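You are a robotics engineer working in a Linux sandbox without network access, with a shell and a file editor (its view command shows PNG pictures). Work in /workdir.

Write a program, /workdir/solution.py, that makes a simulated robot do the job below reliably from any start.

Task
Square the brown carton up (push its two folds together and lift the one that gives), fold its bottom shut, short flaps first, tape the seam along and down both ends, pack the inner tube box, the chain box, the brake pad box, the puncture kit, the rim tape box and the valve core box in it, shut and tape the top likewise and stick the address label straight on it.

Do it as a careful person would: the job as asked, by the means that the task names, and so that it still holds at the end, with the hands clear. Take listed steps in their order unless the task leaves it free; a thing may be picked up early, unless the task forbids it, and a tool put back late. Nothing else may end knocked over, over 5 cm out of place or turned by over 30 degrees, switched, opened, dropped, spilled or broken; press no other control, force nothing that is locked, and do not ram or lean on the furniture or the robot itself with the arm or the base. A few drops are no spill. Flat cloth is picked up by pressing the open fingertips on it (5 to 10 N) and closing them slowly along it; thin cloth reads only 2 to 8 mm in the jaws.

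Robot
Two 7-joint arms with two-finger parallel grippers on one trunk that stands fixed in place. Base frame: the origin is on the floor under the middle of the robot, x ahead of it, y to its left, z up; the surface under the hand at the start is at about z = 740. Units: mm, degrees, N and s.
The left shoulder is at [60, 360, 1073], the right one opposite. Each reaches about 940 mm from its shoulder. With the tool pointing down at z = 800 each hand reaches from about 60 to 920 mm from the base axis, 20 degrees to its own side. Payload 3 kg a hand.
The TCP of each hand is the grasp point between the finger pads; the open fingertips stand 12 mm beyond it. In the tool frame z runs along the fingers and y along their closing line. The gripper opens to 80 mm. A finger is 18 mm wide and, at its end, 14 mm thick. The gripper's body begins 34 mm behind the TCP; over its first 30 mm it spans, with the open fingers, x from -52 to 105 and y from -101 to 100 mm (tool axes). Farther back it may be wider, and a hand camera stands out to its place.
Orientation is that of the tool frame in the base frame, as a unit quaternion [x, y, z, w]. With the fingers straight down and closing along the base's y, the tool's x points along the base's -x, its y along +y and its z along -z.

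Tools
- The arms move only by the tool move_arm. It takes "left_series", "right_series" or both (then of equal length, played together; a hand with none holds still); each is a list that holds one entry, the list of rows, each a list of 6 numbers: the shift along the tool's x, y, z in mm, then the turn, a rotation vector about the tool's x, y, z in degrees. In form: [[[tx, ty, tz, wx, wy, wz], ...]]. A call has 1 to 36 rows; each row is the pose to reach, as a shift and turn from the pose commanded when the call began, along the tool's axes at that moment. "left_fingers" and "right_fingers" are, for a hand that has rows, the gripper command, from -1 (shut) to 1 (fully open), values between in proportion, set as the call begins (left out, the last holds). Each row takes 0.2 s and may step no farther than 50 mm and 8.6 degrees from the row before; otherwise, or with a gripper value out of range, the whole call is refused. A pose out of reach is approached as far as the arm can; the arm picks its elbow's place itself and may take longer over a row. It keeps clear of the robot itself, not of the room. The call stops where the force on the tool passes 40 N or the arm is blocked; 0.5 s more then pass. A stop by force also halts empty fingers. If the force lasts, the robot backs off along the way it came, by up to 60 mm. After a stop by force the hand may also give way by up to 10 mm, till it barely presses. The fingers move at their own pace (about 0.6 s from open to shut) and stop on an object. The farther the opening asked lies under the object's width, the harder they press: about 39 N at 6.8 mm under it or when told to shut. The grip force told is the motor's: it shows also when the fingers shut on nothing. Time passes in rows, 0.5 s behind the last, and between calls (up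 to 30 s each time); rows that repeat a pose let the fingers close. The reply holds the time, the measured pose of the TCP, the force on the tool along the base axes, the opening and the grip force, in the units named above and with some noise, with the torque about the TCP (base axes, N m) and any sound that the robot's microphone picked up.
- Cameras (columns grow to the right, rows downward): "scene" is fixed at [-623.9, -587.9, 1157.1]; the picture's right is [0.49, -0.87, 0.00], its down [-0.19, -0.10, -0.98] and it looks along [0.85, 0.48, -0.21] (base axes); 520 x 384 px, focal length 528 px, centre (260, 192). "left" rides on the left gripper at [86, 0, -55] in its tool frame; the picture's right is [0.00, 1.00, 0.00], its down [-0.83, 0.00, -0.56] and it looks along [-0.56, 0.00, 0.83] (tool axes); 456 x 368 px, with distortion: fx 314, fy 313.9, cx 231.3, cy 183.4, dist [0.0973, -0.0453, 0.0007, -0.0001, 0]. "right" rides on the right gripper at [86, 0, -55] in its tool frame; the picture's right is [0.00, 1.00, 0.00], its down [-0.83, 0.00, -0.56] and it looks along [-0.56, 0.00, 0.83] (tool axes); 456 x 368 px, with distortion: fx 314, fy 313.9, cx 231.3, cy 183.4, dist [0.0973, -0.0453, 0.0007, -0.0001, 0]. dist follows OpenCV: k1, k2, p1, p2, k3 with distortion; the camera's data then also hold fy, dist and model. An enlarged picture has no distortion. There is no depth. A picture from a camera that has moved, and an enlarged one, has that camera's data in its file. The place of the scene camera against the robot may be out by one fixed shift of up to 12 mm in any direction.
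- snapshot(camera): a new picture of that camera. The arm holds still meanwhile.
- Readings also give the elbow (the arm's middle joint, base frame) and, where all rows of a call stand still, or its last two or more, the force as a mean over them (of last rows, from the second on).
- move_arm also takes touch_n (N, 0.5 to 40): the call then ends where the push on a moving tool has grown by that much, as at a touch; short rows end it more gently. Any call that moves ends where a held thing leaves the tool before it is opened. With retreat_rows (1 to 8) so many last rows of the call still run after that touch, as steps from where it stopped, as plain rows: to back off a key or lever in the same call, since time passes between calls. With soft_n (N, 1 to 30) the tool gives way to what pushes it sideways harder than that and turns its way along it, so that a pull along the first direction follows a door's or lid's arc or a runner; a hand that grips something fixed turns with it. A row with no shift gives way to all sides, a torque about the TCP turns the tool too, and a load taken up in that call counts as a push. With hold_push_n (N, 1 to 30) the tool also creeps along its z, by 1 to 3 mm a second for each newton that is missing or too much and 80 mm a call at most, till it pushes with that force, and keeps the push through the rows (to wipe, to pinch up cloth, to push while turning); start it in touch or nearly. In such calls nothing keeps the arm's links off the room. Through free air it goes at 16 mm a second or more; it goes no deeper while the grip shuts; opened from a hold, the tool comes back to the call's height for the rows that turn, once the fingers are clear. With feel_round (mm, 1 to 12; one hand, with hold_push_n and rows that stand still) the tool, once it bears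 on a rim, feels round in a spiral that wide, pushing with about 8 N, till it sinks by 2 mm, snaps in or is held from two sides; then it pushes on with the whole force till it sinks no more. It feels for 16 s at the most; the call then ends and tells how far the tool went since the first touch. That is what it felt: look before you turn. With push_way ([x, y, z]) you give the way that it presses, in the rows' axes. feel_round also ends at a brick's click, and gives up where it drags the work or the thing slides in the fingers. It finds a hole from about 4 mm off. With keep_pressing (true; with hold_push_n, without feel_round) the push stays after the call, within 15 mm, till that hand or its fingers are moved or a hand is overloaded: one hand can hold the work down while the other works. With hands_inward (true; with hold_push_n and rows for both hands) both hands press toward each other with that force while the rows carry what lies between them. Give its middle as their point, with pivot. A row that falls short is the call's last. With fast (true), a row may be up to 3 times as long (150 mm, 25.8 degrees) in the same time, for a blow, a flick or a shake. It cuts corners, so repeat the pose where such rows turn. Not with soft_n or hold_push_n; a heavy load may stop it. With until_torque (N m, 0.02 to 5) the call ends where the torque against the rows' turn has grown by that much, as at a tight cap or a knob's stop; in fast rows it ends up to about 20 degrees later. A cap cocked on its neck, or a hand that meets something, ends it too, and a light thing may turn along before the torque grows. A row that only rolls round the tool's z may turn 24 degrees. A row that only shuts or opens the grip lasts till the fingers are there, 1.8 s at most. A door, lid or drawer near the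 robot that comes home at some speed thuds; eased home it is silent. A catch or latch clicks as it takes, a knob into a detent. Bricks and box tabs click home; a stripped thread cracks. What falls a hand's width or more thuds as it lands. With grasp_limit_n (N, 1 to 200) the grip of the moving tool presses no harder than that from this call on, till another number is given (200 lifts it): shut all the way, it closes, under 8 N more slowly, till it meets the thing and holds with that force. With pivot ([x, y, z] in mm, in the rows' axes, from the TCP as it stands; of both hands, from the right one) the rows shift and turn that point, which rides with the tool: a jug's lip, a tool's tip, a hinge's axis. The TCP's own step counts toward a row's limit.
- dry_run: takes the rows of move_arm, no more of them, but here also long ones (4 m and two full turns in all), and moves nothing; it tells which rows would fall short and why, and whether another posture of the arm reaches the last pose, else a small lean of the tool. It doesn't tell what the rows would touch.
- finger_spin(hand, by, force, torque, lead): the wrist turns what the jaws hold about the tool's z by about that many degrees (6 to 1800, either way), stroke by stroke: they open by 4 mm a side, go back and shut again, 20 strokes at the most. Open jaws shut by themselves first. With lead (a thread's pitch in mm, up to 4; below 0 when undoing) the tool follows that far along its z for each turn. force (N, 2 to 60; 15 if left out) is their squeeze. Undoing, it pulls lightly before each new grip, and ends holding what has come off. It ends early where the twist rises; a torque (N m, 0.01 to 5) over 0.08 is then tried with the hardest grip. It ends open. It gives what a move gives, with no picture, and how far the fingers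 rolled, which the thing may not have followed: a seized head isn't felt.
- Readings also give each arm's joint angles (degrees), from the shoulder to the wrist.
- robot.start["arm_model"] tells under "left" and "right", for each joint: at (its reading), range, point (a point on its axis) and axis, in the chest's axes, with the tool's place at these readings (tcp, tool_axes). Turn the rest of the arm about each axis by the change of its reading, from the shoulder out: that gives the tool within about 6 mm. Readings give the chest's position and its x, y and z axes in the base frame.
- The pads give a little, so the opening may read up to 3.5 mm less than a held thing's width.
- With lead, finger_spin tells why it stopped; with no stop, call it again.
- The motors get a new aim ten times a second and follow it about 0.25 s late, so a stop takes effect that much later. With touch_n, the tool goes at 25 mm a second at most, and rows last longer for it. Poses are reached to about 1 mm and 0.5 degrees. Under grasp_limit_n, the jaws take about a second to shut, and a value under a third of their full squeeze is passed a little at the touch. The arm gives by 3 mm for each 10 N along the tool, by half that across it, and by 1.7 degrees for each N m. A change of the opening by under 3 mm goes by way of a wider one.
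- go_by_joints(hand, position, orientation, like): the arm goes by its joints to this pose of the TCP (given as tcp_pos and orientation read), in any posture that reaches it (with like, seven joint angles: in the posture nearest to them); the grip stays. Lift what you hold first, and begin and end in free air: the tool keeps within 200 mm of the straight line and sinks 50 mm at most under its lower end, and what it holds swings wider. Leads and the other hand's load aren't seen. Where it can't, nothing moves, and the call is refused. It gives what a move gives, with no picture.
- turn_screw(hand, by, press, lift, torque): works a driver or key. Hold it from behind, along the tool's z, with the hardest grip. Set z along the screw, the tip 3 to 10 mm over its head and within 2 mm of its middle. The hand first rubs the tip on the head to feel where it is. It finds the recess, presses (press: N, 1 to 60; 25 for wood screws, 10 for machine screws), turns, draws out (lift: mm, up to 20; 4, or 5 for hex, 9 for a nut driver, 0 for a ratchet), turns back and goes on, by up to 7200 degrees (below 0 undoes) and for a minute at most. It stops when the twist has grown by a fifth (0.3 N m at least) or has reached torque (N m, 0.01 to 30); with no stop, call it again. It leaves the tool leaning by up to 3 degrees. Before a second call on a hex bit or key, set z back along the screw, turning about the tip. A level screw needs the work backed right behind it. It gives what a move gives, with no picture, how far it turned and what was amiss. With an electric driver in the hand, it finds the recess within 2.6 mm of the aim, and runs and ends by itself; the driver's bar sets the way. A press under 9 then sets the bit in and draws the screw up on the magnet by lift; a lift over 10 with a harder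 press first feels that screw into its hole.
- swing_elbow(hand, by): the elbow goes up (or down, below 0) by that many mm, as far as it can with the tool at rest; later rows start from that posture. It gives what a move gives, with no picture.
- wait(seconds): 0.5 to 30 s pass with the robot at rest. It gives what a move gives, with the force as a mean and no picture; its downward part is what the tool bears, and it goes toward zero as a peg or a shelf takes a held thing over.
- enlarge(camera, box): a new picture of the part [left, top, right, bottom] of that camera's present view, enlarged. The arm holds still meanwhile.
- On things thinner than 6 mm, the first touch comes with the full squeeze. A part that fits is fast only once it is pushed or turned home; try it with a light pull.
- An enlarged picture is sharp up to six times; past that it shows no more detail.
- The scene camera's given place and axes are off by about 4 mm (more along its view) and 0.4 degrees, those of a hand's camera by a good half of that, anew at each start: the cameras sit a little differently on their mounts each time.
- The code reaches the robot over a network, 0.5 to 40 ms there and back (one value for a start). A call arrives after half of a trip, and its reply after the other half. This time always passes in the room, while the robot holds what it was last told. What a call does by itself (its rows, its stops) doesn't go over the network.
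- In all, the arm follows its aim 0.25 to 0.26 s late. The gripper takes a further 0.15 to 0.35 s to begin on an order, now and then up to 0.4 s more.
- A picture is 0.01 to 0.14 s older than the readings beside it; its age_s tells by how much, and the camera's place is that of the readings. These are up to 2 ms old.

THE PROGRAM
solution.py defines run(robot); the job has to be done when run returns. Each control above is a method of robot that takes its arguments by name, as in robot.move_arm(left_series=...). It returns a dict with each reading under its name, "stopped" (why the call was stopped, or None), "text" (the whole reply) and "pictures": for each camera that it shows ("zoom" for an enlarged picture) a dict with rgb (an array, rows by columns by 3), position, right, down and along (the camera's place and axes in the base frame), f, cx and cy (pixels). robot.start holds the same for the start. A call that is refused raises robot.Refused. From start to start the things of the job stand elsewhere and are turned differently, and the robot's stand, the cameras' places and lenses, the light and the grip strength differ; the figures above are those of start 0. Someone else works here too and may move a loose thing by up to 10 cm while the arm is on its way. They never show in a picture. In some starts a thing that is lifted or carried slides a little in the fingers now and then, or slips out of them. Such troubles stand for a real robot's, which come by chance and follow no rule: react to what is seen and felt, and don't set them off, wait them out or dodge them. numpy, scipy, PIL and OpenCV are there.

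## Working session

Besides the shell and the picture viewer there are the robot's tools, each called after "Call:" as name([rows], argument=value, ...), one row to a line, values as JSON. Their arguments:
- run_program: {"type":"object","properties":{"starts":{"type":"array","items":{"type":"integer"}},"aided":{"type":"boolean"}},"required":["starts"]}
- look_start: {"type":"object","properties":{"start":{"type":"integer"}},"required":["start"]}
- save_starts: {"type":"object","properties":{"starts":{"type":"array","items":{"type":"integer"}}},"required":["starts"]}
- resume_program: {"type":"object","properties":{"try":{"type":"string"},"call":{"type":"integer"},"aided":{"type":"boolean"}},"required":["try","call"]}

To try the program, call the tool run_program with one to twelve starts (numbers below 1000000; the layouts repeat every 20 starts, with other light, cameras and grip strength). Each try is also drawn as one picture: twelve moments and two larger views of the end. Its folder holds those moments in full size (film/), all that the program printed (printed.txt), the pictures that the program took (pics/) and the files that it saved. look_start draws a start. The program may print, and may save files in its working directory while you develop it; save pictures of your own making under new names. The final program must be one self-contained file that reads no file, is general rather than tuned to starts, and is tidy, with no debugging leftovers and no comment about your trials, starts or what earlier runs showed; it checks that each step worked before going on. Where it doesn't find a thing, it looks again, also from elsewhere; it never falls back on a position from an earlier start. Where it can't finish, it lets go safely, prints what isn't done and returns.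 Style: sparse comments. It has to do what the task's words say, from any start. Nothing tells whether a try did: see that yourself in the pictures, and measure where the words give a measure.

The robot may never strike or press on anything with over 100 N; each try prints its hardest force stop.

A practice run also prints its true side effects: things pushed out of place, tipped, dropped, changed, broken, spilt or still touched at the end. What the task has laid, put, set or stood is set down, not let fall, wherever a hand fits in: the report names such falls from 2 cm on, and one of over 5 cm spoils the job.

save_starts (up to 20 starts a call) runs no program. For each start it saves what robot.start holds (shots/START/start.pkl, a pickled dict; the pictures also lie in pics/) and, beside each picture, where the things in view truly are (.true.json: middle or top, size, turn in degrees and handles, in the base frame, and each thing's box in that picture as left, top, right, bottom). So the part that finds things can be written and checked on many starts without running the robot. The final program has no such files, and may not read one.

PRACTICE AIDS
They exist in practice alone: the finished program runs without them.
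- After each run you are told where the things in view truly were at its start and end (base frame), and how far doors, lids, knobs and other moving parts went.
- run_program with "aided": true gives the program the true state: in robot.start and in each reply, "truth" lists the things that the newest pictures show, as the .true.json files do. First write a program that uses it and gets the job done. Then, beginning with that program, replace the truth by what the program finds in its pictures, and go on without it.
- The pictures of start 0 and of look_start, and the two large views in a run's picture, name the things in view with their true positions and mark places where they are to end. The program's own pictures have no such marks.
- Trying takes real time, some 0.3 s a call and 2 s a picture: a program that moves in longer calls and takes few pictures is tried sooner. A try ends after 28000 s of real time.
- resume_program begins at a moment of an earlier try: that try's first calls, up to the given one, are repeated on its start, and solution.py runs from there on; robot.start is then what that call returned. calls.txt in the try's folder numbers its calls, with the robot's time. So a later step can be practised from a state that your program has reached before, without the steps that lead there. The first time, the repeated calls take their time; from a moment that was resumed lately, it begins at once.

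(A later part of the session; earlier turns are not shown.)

```bash
cd /workdir; sed -n 300,700p src/f_job.py
```

```text
    def carry(self, goal):
        def grip(side, press):
            return on_end(side, press, self.rim - 27, 15)
        way = [between(self.carton, goal, k) for k in np.linspace(0, 1, 8)]
        lift = 7 if clearance(np.vstack([apply(place, FOOT) for place in way]), self.solids()) > 8 else 68
        held = self.clamp(self.carton, grip, [up(way[4], lift), goal])
        self.bear(*carried(held, *(up(place, lift) for place in way)), step=14, turn=4)
        self.carton = goal
        self.set_down(goal, held, both(grip, (-20,)))

    def sweep(self, pose, cases, **options):
        self.bot.move(*carried(both(pose, *cases), self.carton), **options)

    def start_at(self, pose, first, last, gap):
        begins, ends = zip(*carried(both(pose, first, last), self.carton))
        self.bot.travel(*begins, gaps=gap, then={hand: [end] for hand, end in zip(HANDS, ends)})

    def reach(self, what, hand, grasp, opening, leeway=6):
        bot = self.bot
        bot.travel(**{hand: up(grasp, 45)}, gaps=opening)
        bot.move(**{hand: grasp}, step=8, touch_n=9)
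        if bot.pose(hand)[0][2] > grasp[0][2] + leeway:
            raise Failed(f'the fingers do not get round the {what}')

    def grip(self, what, hand, width, opening):
        with contextlib.suppress(Failed):
            self.bot.move(gaps={hand: 0}, hold=5)
        if self.bot.reply['stopped'] or abs(self.bot.gap(hand) - width) > 4.5:
            self.bot.move(gaps={hand: opening}, hold=3)
            raise Failed(f'the {what} is not in the hand')

    def put(self, hand, pose, opening, leeway=np.inf, touch_n=3.5):
        """Lowers what the hand holds until it touches, and leaves it there."""
        bot = self.bot
        bot.travel(**{hand: up(pose, 50)}, then={hand: [pose]} if hand == 'left' else None)
        bot.move(**{hand: up(pose, -10)}, step=4, touch_n=touch_n)
        if bot.pose(hand)[0][2] - pose[0][2] > leeway:
            raise Failed('something is in the way')
        bot.move(gaps={hand: opening}, hold=3)
        del self.held[hand]
        bot.move(**{hand: up(bot.aim[hand], 110)}, step=30)

    def let_go(self):
        """Sets down what the hands hold and draws them back from the work."""
        bot = self.bot
        for hand in HANDS:
            bot.settle(hand)
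        if self.clamped:
            self.clamped = False
            bot.move(*(up(bot.aim[hand], -200) for hand in HANDS), step=5, touch_n=6)
            apart = 22 * unit(bot.aim['left'][0] - bot.aim['right'][0])
            bot.move(shift(bot.aim['left'], apart), shift(bot.aim['right'], -apart), step=8)
        back = [shift(pose, -20 * pose[1][:, 2] * (hand not in self.held)) for hand, pose in bot.aim.items()]
        levels = bot.above + 40, bot.above + (200 if 'right' in self.held else 40)
        for hand, pose, z in zip(HANDS[::-1], back[::-1], levels[::-1]):
            with contextlib.suppress(Short):
                bot.move(**{hand: [pose, at_height(pose, max(pose[0][2], z))]}, step=20)
        if 'left' in self.held:
            self.put('left', *self.held['left'])
        if 'right' in self.held:
            self.put_gun_back()

    # ---- the steps

    def plan_clamp(self, tube):
        """The cost and the rolls of the two hands for taking the lying carton by its ends."""
        solids, plans = self.solids(), []
        for hand, side in zip(hands_at(tube), (1, -1)):
            def troubles(roll):
                pose = mul(tube, on_tube(side, -18, (roll, roll)))
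                yield crowding(hand_points(pose, 72), solids)
                yield self.bot.arm[hand].strain([pose])[0]
            plans.append(choose([(abs(roll + 35) / 6, roll) for roll in (-35, -25, -15, -45)], troubles))
        costs, rolls = zip(*plans)
        return sum(costs), rolls

    def square(self):
        """Pushes the two folds together, lifts the one that gives, and presses past square so that it stays."""
        if self.tube is not None:
            p = find_tube(self.look_around(self.tube, 157), place_of(self.tube))
            if p is not None and abs(p[3]) < 35:
                self.tube, self.shear = spot(*p[:3]), p[3]
                return
            self.tube = None
        self.see_flat()
        way = self.plan_drag()
        if not is_near(way[-1], self.flat, 5, 3):
            self.drag(way)
            self.see_flat()
        bot, flat, hands = self.bot, self.flat, hands_at(self.flat)
        touches = self.plan_touch(flat)[1]
        tube = self.plan_tube(touches)

        def folds(*cases, slid=0):
            return {hand: [mul(sliding(flat, tube, case[0] + 90 * slid), on_fold(side, *touches, *case))
                           for case in cases] for hand, side in zip(hands, (1, -1))}
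        opening, lowering = folds(*opening_steps()[::3]), folds(*LOWERING, slid=1)
        # Coming from over the carton, the fingers can't land on something that lies beside a fold.
        bot.travel(**{hand: poses[0] for hand, poses in folds((2, 0, 12, 60)).items()}, gaps=dict(zip(hands, (40, 80))),
                   then={hand: opening[hand] + lowering[hand] for hand in hands})
        seen, share = fit([(v, v.card, flat_model) for v in map(bot.look, HANDS)], place_of(flat), (15, 15, 10))
        moved = np.abs(apply(inv(flat), spot(*seen)[0])[:2])
        if self.troubled < 2 and (share < 0.3 or (moved > (25, 12)).any()):
            raise Failed('the flat carton has been moved')
        bot.move(**folds((2, 0, 12, 14), (2, 0, -7, 14), (2, 0, -7, 8)), step=12)
        bot.move(**folds((2, 0, -7)), step=4, hold=1)
        bot.move(**folds((2, 0, 7)), step=2, hold=2)
        squeeze = min(side * bot.force(hand) @ flat[1][:, 1] for hand, side in zip(hands, (1, -1)))
        if squeeze < 4:
            raise Failed('the fingers do not bear on the two folds')
        # Squeezed too lightly, the carton rises like a plate instead of opening.
        press = 7 + max(0, 22 - squeeze) / 3.2
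        bot.move(**folds((2, 0, press)), step=2, hold=2)
        self.tube, bot.above = tube, TABLE + 190
        bot.move(**folds(*opening_steps(press)), step=10, hold=2)
        bot.move(**lowering, step=10, hold=2)
        plus, minus = folds((92, 5, -10), (92, 5, -12, 8), (92, 5, -70, 50), slid=1).values()
        bot.move(**dict(zip(hands, (plus[0], minus[1]))), step=4)
        bot.move(**dict(zip(hands, (up(plus[0], 100), minus[2]))))
        self.see_tube()
        if abs(self.shear) > 35:
            raise Failed('the carton does not stay open')

    def see_tube(self):
        p = self.seek('squared carton', lambda views: find_tube(views, place_of(self.tube)),
                      *self.around(self.tube, 157))
        self.tube, self.shear = spot(*p[:3]), p[3]

    def tube_at(self, height, aside=0):
        return mul(self.tube, ((height * sin(self.shear) + aside) * Y, np.eye(3)))

    def make_room(self):
        """Pushes the lying carton aside where a hand could not get at its end."""
        foot = wire(block((-125, 125), (-114, 114), (10,)), 20)

        def troubles(aside):
            yield crowding(apply(self.tube_at(0, aside), foot), self.solids(), 5)
            yield self.plan_clamp(self.tube_at(TUBE_GRIP, aside))[0]
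        aside = choose([(8 * (aside != 0) + abs(aside) / 15, aside) for aside in range(-80, 81, 20)], troubles)[1]
        if aside:
            side = -np.sign(aside)
            hand = hands_at(self.tube)[int(side < 0)]
            push = [mul(self.tube_at(130), touch(vec(0, side * (113.5 - press), 130), lean(side * Y, 22), (-9, 0, 12)))
                    for press in (-25, abs(aside), abs(aside) - 25)]
            self.bot.travel(**{hand: push[0]}, gaps=72, then={hand: push})
            self.bot.move(**{hand: push}, step=8)
            self.tube = self.tube_at(0, aside)
            self.see_tube()

    def stand_up(self):
        """Stands the tube on its top flaps."""
        if self.carton is not None:
            return
        self.make_room()
        tube = self.tube_at(TUBE_GRIP)
        hands, rolls = hands_at(tube), self.plan_clamp(tube)[1]
        order = 1 if hands == HANDS else -1
        standing = mul((0 * Z, rot(Z, 90 - 90 * order)), TUBE_STANDING)
        work = joined(carried(both(on_tube, (-15, rolls)), standing)[::order],
                      both(on_short, (self.rim, 0), (self.rim, 170)),
                      both(on_end, (-20, self.rim - 27, 15)))
        goal = self.plan(tube, range(72, 97, 8), work)
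        grip = TUBE_GRIP * Z, np.eye(3)
        ends = mul(tube, grip), mul(mul(goal, standing), grip)
        way = [mul(at_height(between(*ends, k), TABLE + 215), inv(grip)) for k in np.linspace(0, 1, 13)]
        later = [*way[::4], mul(goal, standing)]
        held = self.clamp(tube, functools.partial(on_tube, rolls=rolls), later, hands, 72, 20)[::order]
        self.bot.above = TABLE + 280
        self.bear(*carried(held, *way), step=25, turn=5)
        self.carton = goal
        self.set_down(mul(goal, standing), held, both(on_tube, (-20, rolls))[::order])
        self.see_carton()

    def fold_shorts(self):
        """Bends both short flaps in so far that they stay down."""
        rim, end = self.rim, 170 if self.rim == RIM_BOTTOM_UP else 135
        begin = round(min(self.flaps[:2])) if min(self.flaps[:2]) < -15 else 0
        self.start_at(on_short, (rim, begin, 0, 20), (rim, end), 80)
        self.sweep(on_short, [(rim, a) for a in (*range(begin, 0, 8), *range(5, end, 10), end)], step=10, hold=2)
        self.sweep(on_short, [(rim, a) for a in range(end, 69, -15)], step=20)
        self.flaps[:2] = 90 if rim == RIM_BOTTOM_UP else 70
        self.see_carton()
        if min(self.flaps[:2]) < 50:
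            raise Failed('the short flaps do not stay down')

    def to_station(self):
        goal = self.station()
        if not is_near(goal, self.carton, 20, 5):
            self.carry(goal)
            self.see_carton()

    def fold_longs(self):
        """Folds both long flaps over the short ones; they spring back about half way."""
        bot, rim, carton = self.bot, self.rim, self.carton
        begin = [round(a) if a < -15 else 0 for a in self.flaps[2:]]

        def arc(side, a):
            return [mul(carton, on_long(side, rim, b)) for b in (*range(a, 0, 8), *range(0, 91, 10))]
        if self.flaps[2] > -35 or self.flaps[3] > 15:
            self.start_at(on_long, (rim, min(begin), 0, 20), (rim, 90), 60)
            bot.move(arc(1, min(begin)), arc(-1, min(begin)), step=10, hold=2)
        else:
            # The goods keep the short flaps from being bent far in, so one hand holds them down at first.
            bot.travel(mul(carton, on_shorts(40)), mul(carton, on_long(-1, rim, begin[1], 0, 30)),
                       gaps={'left': 80, 'right': 60},
                       then={'left': arc(1, begin[0])[::4], 'right': arc(-1, begin[0])[::4]})
            bot.move(left=mul(carton, on_shorts(-4)), step=12, hold=1)
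            bot.move(right=arc(-1, begin[1]) + [mul(carton, on_long(-1, rim, 90, -3.5))], step=10, hold=2)
            beside = mul(carton, on_long(1, rim, begin[0], 0, 30))
            bot.move(left=[mul(carton, on_shorts(90)), up(beside, 100), beside], gaps=60)
            bot.move(left=arc(1, begin[0]), step=10, hold=2)
        # A crease that was bent outward before needs longer to set.
        self.sweep(on_long, [(rim, 90, -3.5)], hold=2 if rim == RIM_BOTTOM_UP else 30)
        self.sweep(on_long, [(rim, 70), (rim, 50), (rim, 30), (rim, 30, 20)], step=15)
        self.flaps[2:] = 42
        self.see_carton()
        if min(self.flaps[2:]) < 28:
            raise Failed('the long flaps do not stay in')

    def gun_grasp(self, p):
        """The hand on the gun's handle, rolled so far that its body clears the label feeder."""
        options = [(roll / 4, mul(gun_pose(p), (GUN_GRIP[0], rot(X, -roll) @ GUN_GRIP[1]))) for roll in (4, 8, 12, 16)]
        return choose(options, lambda pose: [crowding(hand_points(pose, 55), [feeder_solid(self.label)], 6)])[1]

    def stand_by(self):
        self.bot.travel(left=camera_pose(up(self.carton, 100)[0], Y, 36, 430))

    def see_gun(self):
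        def see():
            self.gun = self.close_in('tape gun', 'right', self.gun, find_gun, self.gun_grasp, 110, 50)
        try:
            see()
        except Unseen:
            self.right_gun()
            see()

    def right_gun(self):
        """Gets a gun that has tumbled to lie on its side plate again."""
        p = self.seek('tape gun', lambda views: find_tumbled_gun(views, self.gun, self.edge), self.scan)
        home = self.gun if self.gun_home is None else self.gun_home
        if p[4]:
            self.stand_by()
            (self.tip_gun if p[4] == 90 else self.turn_gun)(p, home)
            self.see_carton()
        self.gun = home.copy() if p[4] else p
        self.stand_by()

    def tip_gun(self, p, goal):
        """Takes the upright gun by its roll and tips it over at the goal."""
        bot, place = self.bot, mul(spot(*goal[:3]), (-25 * Y, np.eye(3)))
        self.reach('tape gun', 'right', on_roll(spot(*p[:3]), 0), 80)
        self.grip('tape gun', 'right', 49, 80)
        bot.travel(right=up(on_roll(place, 0), 30))
        bot.move(right=[up(on_roll(place, a), 2) for a in range(0, 37, 6)], step=8, hold=1)
        bot.move(gaps={'right': 80}, hold=3)
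        bot.move(right=mul(bot.aim['right'], (-60 * Z, np.eye(3))), step=5)

    def turn_gun(self, p, goal):
        """Raises the gun by the end of its handle, which turns between the fingers, and lays it on its other side."""
        def arc(q):
            return [*(on_tail(q, a) for a in range(0, 66, 5)), shift(on_tail(q, 90), 90 * Z - 170 * heading(q[2]))]
        bot, rising, sinking = self.bot, arc(p), arc(goal)
        bot.travel(right=up(rising[0], 45), gaps=50, then={'right': rising[::4] + rising[-1:]})
        self.reach('tape gun', 'right', rising[0], 50)
        self.grip('tape gun', 'right', 22.5, 50)
        bot.move(right=rising, step=15)
        bot.travel(right=sinking[-1])
        bot.move(right=sinking[::-1], step=12, hold=1)
        bot.move(gaps={'right': 55}, hold=3)

    def take_gun(self):
        bot, home = self.bot, self.gun if self.gun_home is None else self.gun_home
        self.stand_by()
        self.see_gun()
        room = clearance(hand_points(self.gun_grasp(self.gun), 66), [feeder_solid(self.label)])
        cramped = self.troubled > 1 or room < 2
        if cramped and not self.gun[3] and not is_near(gun_pose(self.gun), gun_pose(home), 12, 4):
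            self.slide('right', *(mul(gun_pose(p), touch(vec(-105, 57, 24), DOWN)) for p in (self.gun, home)), 60)
            self.gun = home.copy()
            self.see_gun()
        if self.gun_home is None:
            self.gun_home = vec(*self.gun[:3], 0, 0)
        grasp, ahead, pitch = self.gun_grasp(self.gun), gun_pose(self.gun)[1][:, 0], self.gun[3]
        self.reach('tape gun', 'right', shift(grasp, -9 * ahead), 50)
        # With a finger set against the tape roll, the handle does not twist so easily.
        bot.move(gaps={'right': 30}, hold=2)
        grasp = shift(grasp, 4 * ahead)
        bot.move(right=grasp, step=5)
        self.grip('tape gun', 'right', 22.5, 50)
        head = mul(spot(*self.gun[:3]), (16 * X, np.eye(3)))
        self.gun = self.gun_home
        self.held['right'] = self.gun_grasp(self.gun_home), 55
        self.handle = handle_edge(bot.look('right'), bot.pose('right'))

        def tipped(a):
            held, straight = mul(inv(mul(head, (0 * Z, rot(Y, pitch)))), grasp), shift(GUN_GRIP, vec(-12, 0, 30))
            grip = between(held, straight, np.interp(a - pitch, (6, 22), (0, 1)))
            return mul(up((head[0], head[1] @ rot(Y, a)), 2 + a / 10), grip)
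        # Held level, the gun would droop between the fingers, so it is first tipped up on its head.
        way = [tipped(pitch + a) for a in (1, 3, *range(6, 43, 4)) if pitch + a < 43 or a < 23]
        bot.move(right=way + eased(way[-1], (grasp[0] + 300 * Z, tipped(55)[1]), 10))

    def swing_gun(self, goal):
        """Takes the held gun to a pose, in an arc over whatever is in the way."""
        def arc(height):
            return [up(pose, height * sin(9 * k) ** 2) for k, pose in enumerate(way, 1)]

        def troubles(poses):
            yield crowding(np.vstack([apply(pose, GUN_POINTS) for pose in poses[2:-4]]), solids, 35)
        way, solids = eased(self.bot.aim['right'], goal, 20), self.solids('tape gun', carton=True)
        self.bot.move(right=choose([(height / 20, arc(height)) for height in range(0, 121, 30)], troubles)[1])

    def droop(self):
        """How far the gun has turned between the fingers since it was picked up."""
        edge = handle_edge(self.bot.look('right'), self.bot.pose('right'))
        droop = 0.85 * np.degrees(np.arctan2(self.handle[2] - edge[2], edge[0]))
        if abs(droop) > 13:
            raise Failed('the tape gun has turned in the fingers')
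        return droop

    def put_gun_back(self):
        bot = self.bot
        if self.gun_home is None:
            return
        self.stand_by()
        if 'right' not in self.held and self.gun is not self.gun_home:
            self.take_gun()
        if 'right' in self.held:
            place, opening = self.held['right']
            if 'right' in bot.stuck:
                bot.prepare('right', [up(place, 300), place])
            self.swing_gun(up(place, 300))
            bot.move(right=eased(bot.aim['right'], up(place, 50), 18))
            self.put('right', place, opening, touch_n=6)
        self.gun_home = None

    def hold_flaps(self):
        """Presses both long flaps flat with the left hand, closing the fingers so that they don't slide."""
        bot, begin = self.bot, np.clip(min(self.flaps[2:]) - 2, 34, 50)
        r = (35 + 3.5 * cos(begin)) / sin(begin)
        bot.travel(left=mul(self.carton, on_seam(self.rim, 80)), gaps=80)
        for a in (begin, 54, 65, 77):
            dz = r * cos(a) + 3.5 * sin(a) - 3.5 - 1.5 * (a > begin)
            bot.move(left=mul(self.carton, on_seam(self.rim, dz)), gaps=2 * (75 - r * sin(a) + 3.5 * cos(a)))
        bot.move(left=mul(self.carton, on_seam(self.rim, -6)), gaps=2 * (75 - r), step=3, hold=2)

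    def lay_tape(self):
        """Rolls the tape up the far end, along the seam and down the near end, and cuts it there."""
        bot, rim, carton = self.bot, self.rim, self.carton
        self.swing_gun(mul(carton, gun_ready(rim)))
        self.hold_flaps()
        roller = Roller(bot, carton, rim, self.droop())
        roller.go(150, 30, 0, step=25)
        roller.go(142, -43, 0, step=25)
        roller.go(131, -43, 0)
        # The tape sticks from about 4 N on, and little more than that turns the handle in the fingers.
        roller.follow((0, 0), 0, 6, lambda x, z: roller.feeds or roller.presses(4.4, 1.1))
        roller.follow((0, 0), 8, 4.5, lambda x, z: z > -9)
        if not roller.feeds:
            raise Failed('the tape does not stick')
        wall = min(roller.at[0], 118)
        roller.follow((0, 90), 4, 4.5, lambda x, z: x < wall - 16)
        roller.follow((90, 90), 9, 8, lambda x, z: x < wall - 36)
        aside = vec(-40, 110, rim + 83), lean(heading(45), 20)
        bot.move(left=[up(bot.aim['left'], 60), mul(carton, aside), mul(carton, beside_seam(rim, 40))])
        bot.move(left=[mul(carton, beside_seam(rim, dz)) for dz in (8, 4, 1, -2, -7)], gaps=50, step=12, hold=1)
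        for x, tilt in ((40, 0), (0, 10), (-35, 25), (-65, 42), (-90, 56)):
            roller.advance(roller.at[0] - x, 8, tilt, step=8)
        roller.advance(5, 6)
        top = roller.at[1]
        roller.follow((90, 180), 5, 5, lambda x, z: z < top - 6)
        # The gun's head would hook on the rim of the wall, so it passes that with a gap.
        wall = roller.at[0]
        for x, z in ((wall - 10, top - 12), (wall - 10, top - 32), (wall - 1, top - 32)):
            roller.go(x, z, 56, step=8)
        roller.normal = 180
        roller.follow((180, 180), 0, 6, lambda x, z: roller.presses(4.6, 0.5))
        roller.follow((180, 180), 7, 5.5, lambda x, z: z < top - 64)
        for tilt in range(48, 19, -4):
            roller.advance(0, 5, tilt, turn=2)
            if bot.heard('snap') or np.linalg.norm(roller.push) > 13:
                break
        roller.go(*roller.at - (25, 0), roller.tilt, step=5)
        roller.go(-165, 83, 20, step=15)
        bot.move(left=up(bot.aim['left'], 80))

    def tape(self):
        """Tapes the seam; a strip that turns out incomplete gets another one over it."""
        if min(self.flaps[2:]) < 33:
            self.fold_longs()
        if min(self.flaps[2:]) < SHUT or not self.is_taped():
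            if self.troubled:
                self.stand_by()
                self.see_gun()
                self.to_station()
            self.take_gun()
            self.lay_tape()
            self.flaps[:] = 90
            self.put_gun_back()
            if not self.is_taped():
```

```bash
cd /workdir; cat src/b_arm.py src/z_run.py
```

```text
# ---------------------------------------------------------------- arms and room

def solid(pose, xs, ys, zs, radius=0):
    """A box in the frame `pose`, widened in x and y by `radius` with round corners."""
    low, high = np.array([xs, ys, zs], float).T
    return mul(pose, ((low + high) / 2, np.eye(3))), (high - low) / 2, radius


def clearance(points, solids):
    """The least distance from the points to the solids, negative inside, 60 at most."""
    least = 60.0
    for (centre, R), half, radius in solids:
        q = np.abs((points - centre) @ R) - half
        q = q[(q < least + radius).all(1)]
        if len(q):
            flat = np.hypot(*np.maximum(q[:, :2], 0).T) + np.minimum(q[:, :2].max(1), 0) - radius
            d = np.hypot(np.maximum(flat, 0), np.maximum(q[:, 2], 0)) + np.minimum(np.maximum(flat, q[:, 2]), 0)
            least = min(least, d.min())
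    return least


def crowding(points, solids, want=15):
    return max(0.0, want - clearance(points, solids)) ** 2 * 45 / want ** 2


def wire(corners, step=11):
    """Points along all lines between the corners."""
    lines = [np.linspace(a, b, int(np.linalg.norm(a - b) / step) + 2) for a, b in itertools.combinations(corners, 2)]
    points = np.vstack(lines)
    return points[np.unique(np.round(points / step), axis=0, return_index=True)[1]]


HAND_PARTS = (np.vstack([block((-22, 22), (-101, 101), (-34,)), block((-30, 30), (-101, 101), (-64, -98))]),
              block((-52, -30), (-22, 22), (-38, -78)),
              np.vstack([block((x,), (-15, 15), (z,))
                         for x, z in ((89, -51), (105, -64), (70, -58), (90, -85), (30, -73))]),
              disc(0, 0, 50, (-105, -150, -200))[::2])
HAND_POINTS = np.vstack([*HAND_PARTS, *(wire(part, 14) for part in HAND_PARTS[:3])])


def hand_points(pose, gap):
    fingers = [(x, s * (gap / 2 + y), z) for s in (1, -1) for x in (-9, 0, 9)
               for y, z in ((0, 12), (14, 12), (15, 0), (19, -11), (24, -22))]
    return apply(pose, np.vstack([HAND_POINTS, fingers]))


def choose(options, troubles):
    """Of (cost, option) pairs, the total and option with the least cost plus the sum of troubles(option)."""
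    best = np.inf, None
    for cost, option in sorted(options, key=lambda pair: pair[0]):
        if cost >= best[0]:
            break
        for more in troubles(option):
            cost += more
            if cost >= best[0]:
                break
        else:
            best = cost, option
    return best


class Arm:
    """The kinematics of one arm, for many poses at once."""

    def __init__(self, start, hand):
        model, chest = start['arm_model'][hand], vec(*start['chest position'])
        self.at = vec(*model['at'])
        self.low, self.high = np.array(model['range'], float).T
        self.points = np.array(model['point']) + chest
        self.axes = np.array([unit(vec(*a)) for a in model['axis']])
        tool = np.array(model['tool_axes'], float)
        self.tool = vec(*model['tcp']) + chest, frame(tool[2], tool[0])
        self.shoulder, self.sense = self.points[0], np.sign(self.axes[0][2])

    def forward(self, q):
        R, t, points, axes = np.tile(np.eye(3), (len(q), 1, 1)), np.zeros((len(q), 3)), [], []
        for point, axis, a in zip(self.points, self.axes, (q - self.at).T):
            points.append(R @ point + t)
            axes.append(R @ axis)
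            R = R @ rot(axis, a[:, None, None])
            t = points[-1] - R @ point
        return R @ self.tool[0] + t, R @ self.tool[1], np.stack(points, 1), np.stack(axes, 1)

    def leeway(self, pose):
        """The least and most that the pose may move ahead with the wrist at a handy distance from the shoulder."""
        x, y, z = apply(pose, WRIST) - self.shoulder
        return np.sqrt(np.maximum(vec(330, 770) ** 2 - y ** 2 - z ** 2, 0)) - x

    def split(self, pose):
        """The pose as the arm's bearing, a tilt from the vertical and a twist within the last joint's range."""
        z = pose[1][:, 2]
        towards = bearing(apply(pose, WRIST) - self.shoulder)
        tilt = vec(z[1], -z[0], 0) / np.sinc(np.arccos(np.clip(-z[2], -1, 1)) / np.pi)
        twist = bearing(Rotation.from_rotvec(-tilt).apply(-pose[1][:, 0]))
        middle = towards + 45 * self.sense
        return towards, tilt, middle + wrap(twist - middle)

    def descend(self, poses, seeds, aside=None, steps=22, bend=20):
        """Joint angles for the poses by the least change from the seeds, as the robot picks them, and their strain.

        The strain grows from zero near a joint's end and where the wrist is bent by less than `bend`.
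        aside: how far the elbow is to stand to the left of its highest place."""
        q = np.clip(np.array(seeds, float), self.low + 1, self.high - 1)
        goal, turn = np.array([p for p, _ in poses]), np.array([R for _, R in poses])
        for _ in range(steps):
            p, R, points, axes = self.forward(q)
            error = np.hstack([(goal - p) / 300, Rotation.from_matrix(turn @ R.transpose(0, 2, 1)).as_rotvec()])
            J = np.concatenate([np.cross(axes, p[:, None] - points) / 300, axes], 2)
            miss = 300 * np.linalg.norm(error, axis=1)
            if aside is not None:
                left = np.cross(Z, points[:, 5] - self.shoulder)
                left /= 900 * np.linalg.norm(left, axis=1, keepdims=True)
                swing = np.cross(axes, points[:, 3:4] - points) @ left[..., None]
                J = np.dstack([J, swing * (np.arange(7) < 3)[:, None]])
                error = np.column_stack([error, np.divide(aside, 900) - ((points[:, 3] - self.shoulder) * left).sum(1)])
            step = (J @ np.linalg.solve(J.transpose(0, 2, 1) @ J + 1e-3 * np.eye(J.shape[2]), error[..., None]))[..., 0]
            step *= 0.35 / np.maximum(np.abs(step).max(1, keepdims=True), 0.35)
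            q = np.clip(q + np.degrees(step), self.low + 1, self.high - 1)
        elbow, roll, wrist = q[:, 3:6].T
        bent = np.abs(wrist) if aside is None else np.hypot(np.maximum(wrist * cos(roll), 0), wrist * sin(roll))
        spare = np.column_stack([q - self.low, self.high - q, (elbow - 35) / 2, 172 - elbow, 10 + (bent - bend) / 2])
        return q, np.maximum(10 - spare.min(1), 0) ** 2 / 3 + 8 * np.maximum(miss - 1.5, 0)

    def postures(self, poses, aside=0):
        seeds = [(self.sense * b, 0, 0, 120, 0, 60, self.sense * (b - t)) for b, _, t in map(self.split, poses)]
        return self.descend(poses, seeds, aside)

    def solve(self, poses):
        """Joint angles and strain for each pose, with the elbow up where that will do and else swung aside."""
        q, strain = self.postures(poses)
        for aside in (-110, 110):
            hard = np.flatnonzero(strain > 8)
            if len(hard):
                other, more = self.descend([poses[i] for i in hard], q[hard], aside)
                better = more + 8 < strain[hard]
                q[hard[better]], strain[hard[better]] = other[better], more[better] + 8
        return q, strain

    def follow(self, q, poses):
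        """The worst strain on the way through the poses, for each of the postures q at the first one."""
        worst = np.zeros(len(q))
        for a, b in zip(poses, poses[1:]):
            for pose in rows_between(a, b, 40, 7):
                before, (q, strain) = q, self.descend([pose] * len(q), q, steps=4, bend=10)
                # A shoulder that has to swing round fast pulls the hand off its path.
                worst = np.maximum(worst, strain + np.maximum(np.abs(q - before)[:, 0] - 9, 0) ** 2 / 2)
        return worst

    def strain(self, poses):
        return self.solve(poses)[1]


class Robot:
    """Moves the hands along poses in the base frame and takes pictures."""

    def __init__(self, robot):
        self.robot, self.reply = robot, robot.start
        self.arm = {h: Arm(robot.start, h) for h in HANDS}
        self.aim = {h: self.pose(h) for h in HANDS}
        self.above = TABLE + 130
        self.stuck = set()

    def pose(self, hand):
        return vec(*self.reply[hand + '_tcp_pos']), Rotation.from_quat(self.reply[hand + '_orientation']).as_matrix()

    def force(self, hand):
        return vec(*self.reply[hand + '_ft_force'])

    def gap(self, hand):
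        return self.reply[hand + '_finger_gap']

    def joints(self, hand):
        return self.reply[hand + '_joint angles']

    def heard(self, sound):
        return any(sound in line for line in self.reply['text'].splitlines() if line.startswith('heard'))

    def command(self, control, **arguments):
        try:
            self.reply = control(**arguments)
        except self.robot.Refused as refusal:
            raise Short(str(refusal)) from None

    def series(self, hand, poses):
        local = [mul(inv(self.aim[hand]), pose) for pose in poses]
        return [[np.r_[p, Rotation.from_matrix(R).as_rotvec(degrees=True)].tolist() for p, R in local]]

    def settle(self, hand):
        """Takes the hand's aim from where it stands, allowing for how the arm gives under load."""
        (p, R), force = self.pose(hand), self.force(hand)
        self.aim[hand] = p - R @ (R.T @ force * (0.15, 0.15, 0.3)) * (np.linalg.norm(force) > 2), R

    def move(self, left=None, right=None, gaps=None, step=40, turn=7.5, hold=0, **options):
        """Moves the hands together through a pose or a list of poses.

        gaps: the opening of both moving hands, or a dict by hand."""
        ways = {h: w if isinstance(w, list) else [w] for h, w in zip(HANDS, (left, right)) if w is not None}
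        if not isinstance(gaps, dict):
            gaps = {} if gaps is None else dict.fromkeys(ways, gaps)
        ways = {h: [self.aim[h]] + ways.get(h, [self.aim[h]]) for h in {**ways, **gaps}}
        rows = {h: [] for h in ways}
        for i in range(max(map(len, ways.values())) - 1):
            legs = {h: (w[min(i, len(w) - 1)], w[min(i + 1, len(w) - 1)]) for h, w in ways.items()}
            n = max(paces(a, b, step, turn) for a, b in legs.values()) or int(i == 0)
            for h, (a, b) in legs.items():
                rows[h] += [between(a, b, (k + 1) / n) for k in range(n)]
        rows = {h: r + r[-1:] * hold for h, r in rows.items()}
        while any(rows.values()):
            half_turns = [k for h, r in rows.items() for k, (_, R) in enumerate(r) if angle(self.aim[h][1].T @ R) > 170]
            n = min([36, *half_turns])
            fingers = {h + '_fingers': float(np.clip(gap / 40 - 1, -1, 1)) for h, gap in gaps.items()}
            series = {h + '_series': self.series(h, r[:n]) for h, r in rows.items()}
            self.command(self.robot.move_arm, **series, **fingers, **options)
            for h, r in rows.items():
                self.aim[h], rows[h] = r[:n][-1], r[n:]
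            short = [h for h in rows if np.linalg.norm(self.pose(h)[0] - self.aim[h][0]) > 14
                     or angle(self.pose(h)[1].T @ self.aim[h][1]) > 6]
            if self.reply['stopped'] or short:
                for h in HANDS if self.reply['stopped'] else short:
                    self.settle(h)
                if not self.reply['stopped']:
                    self.stuck.update(short)
                    raise Short(f'the {short[0]} hand fell short of a pose')
                if 'touch_n' in options and 'left the tool' not in self.reply['stopped']:
                    return
                self.check()

    def check(self):
        if self.reply['stopped']:
            raise (Dropped if 'left the tool' in self.reply['stopped'] else Failed)(self.reply['stopped'])

    def go(self, hand, pose, seed=None):
        """Goes to a pose by the joints, into the posture that the arm's model picks or the one nearest to a seed."""
        q = (self.arm[hand].solve([pose]) if seed is None else self.arm[hand].descend([pose], [seed]))[0][0]
        self.command(self.robot.go_by_joints, hand=hand, position=pose[0].tolist(), like=q.tolist(),
                     orientation=Rotation.from_matrix(pose[1]).as_quat().tolist())
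        self.settle(hand)
        self.stuck.discard(hand)
        self.check()

    def unwind(self, hand):
        """Undoes the twist that an upper arm gathers over many moves."""
        if abs(self.joints(hand)[2]) > 20:
            with contextlib.suppress(Short):
                self.go(hand, self.aim[hand])

    def lifted(self, pose, more=0):
        return up(pose, max(0, self.above + more - hand_points(pose, 80)[:, 2].min()))

    def prepare(self, hand, poses):
        """Swings the elbow beforehand, in free air, if the poses would bring the arm near its limits."""
        arm, over = self.arm[hand], self.lifted(self.aim[hand], 30)
        asides = vec(0, -50, 50, -100, 100, -160, 160)
        present = arm.follow([self.joints(hand)], [self.aim[hand], *poses])[0] + 50 * (hand in self.stuck)
        if present > 5:
            q = arm.postures([over] * len(asides), asides)[0]
            costs = arm.follow(q, [over, *poses]) + np.abs(asides) / 50 + 3
            if costs.min() < present:
                with contextlib.suppress(Short):
                    self.move(**{hand: over})
                    self.go(hand, over, q[costs.argmin()])

    def routes(self, goals):
        """By hand, poses on the way to its goal that keep every part of it over the level `above`."""
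        ways = {}
        for hand, goal in goals.items():
            ends = [np.r_[pose[0], tilt, twist] for pose in (self.aim[hand], goal)
                    for _, tilt, twist in [self.arm[hand].split(pose)]]
            ways[hand] = [self.lifted((v[:3], Rotation.from_rotvec(v[3:6]).as_matrix() @ rot(Z, v[6]) @ DOWN))
                          for v in np.linspace(*ends, 4)]
        if len(ways) == 2 and max(angle(way[0][1].T @ way[-1][1]) for way in ways.values()) > 20:
            # The hands turn only while they are well apart.
            apart = [(apply(a, -70 * Z) - apply(b, -70 * Z)) * (1, 1, 0) for a, b in zip(*ways.values())]
            push = [unit(d) * max(0, 320 - np.linalg.norm(d)) / 2 for d in apart]
            ways = {hand: [way[0], *(shift(pose, side * d) for pose, d in zip(way, push)), way[-1]]
                    for (hand, way), side in zip(ways.items(), (1, -1))}
        for k in range(1, len(ways[hand]) - 1):
            least, most = np.array([self.arm[hand].leeway(way[k]) for hand, way in ways.items()]).T
            ahead = max(least.max(), min(0, most.min()))
            for way in ways.values():
                way[k] = shift(way[k], ahead * X)
        return ways

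    def travel(self, left=None, right=None, gaps=None, then=None):
        """Moves the hands through free air: up, across and down.

        then: by hand, poses that have to be reached afterwards."""
        goals = {hand: goal for hand, goal in zip(HANDS, (left, right)) if goal is not None}
        for hand in goals:
            self.settle(hand)
        if any(np.hypot(*(goal[0] - self.aim[hand][0])[:2]) > 25 or angle(self.aim[hand][1].T @ goal[1]) > 10
               for hand, goal in goals.items()):
            ways = self.routes(goals)
            try:
                self.move(**ways, gaps=gaps, step=48, turn=8.4)
            except Short:
                for hand, way in ways.items():
                    self.go(hand, up(way[-2], 60), self.arm[hand].solve(way[-1:])[0][0])
                self.move(**{hand: way[-1] for hand, way in ways.items()}, gaps=gaps)
            gaps = None
        for hand, poses in (then or {}).items():
            self.prepare(hand, [goals[hand], *poses])
        if gaps is not None or any(np.linalg.norm(goal[0] - self.aim[hand][0]) > 0.5 for hand, goal in goals.items()):
            self.move(**goals, gaps=gaps)

    def look(self, hand):
        picture = self.robot.snapshot(camera=hand)['pictures'][hand]
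        other = HANDS[hand == 'left']
        tool, gap = self.pose(other), self.gap(other)
        fingers = block((-12, 12), (-gap / 2 - 20, gap / 2 + 20), (-34, 14))
        hidden = [apply(tool, part * 1.1) for part in (*HAND_PARTS, fingers)]
        return View(picture, self.pose(hand), self.gap(hand), hidden)



def run(robot):
    job = Job(robot)
    steps = job.steps()
    for done, (name, step) in enumerate(steps):
        try:
            job.attempt(name, step)
        except Failed as trouble:
            print(f'Stopped, because {trouble}. Not done:', '; '.join(name for name, _ in steps[done:]))
            return
    print('The carton is packed, taped and labelled.')
```

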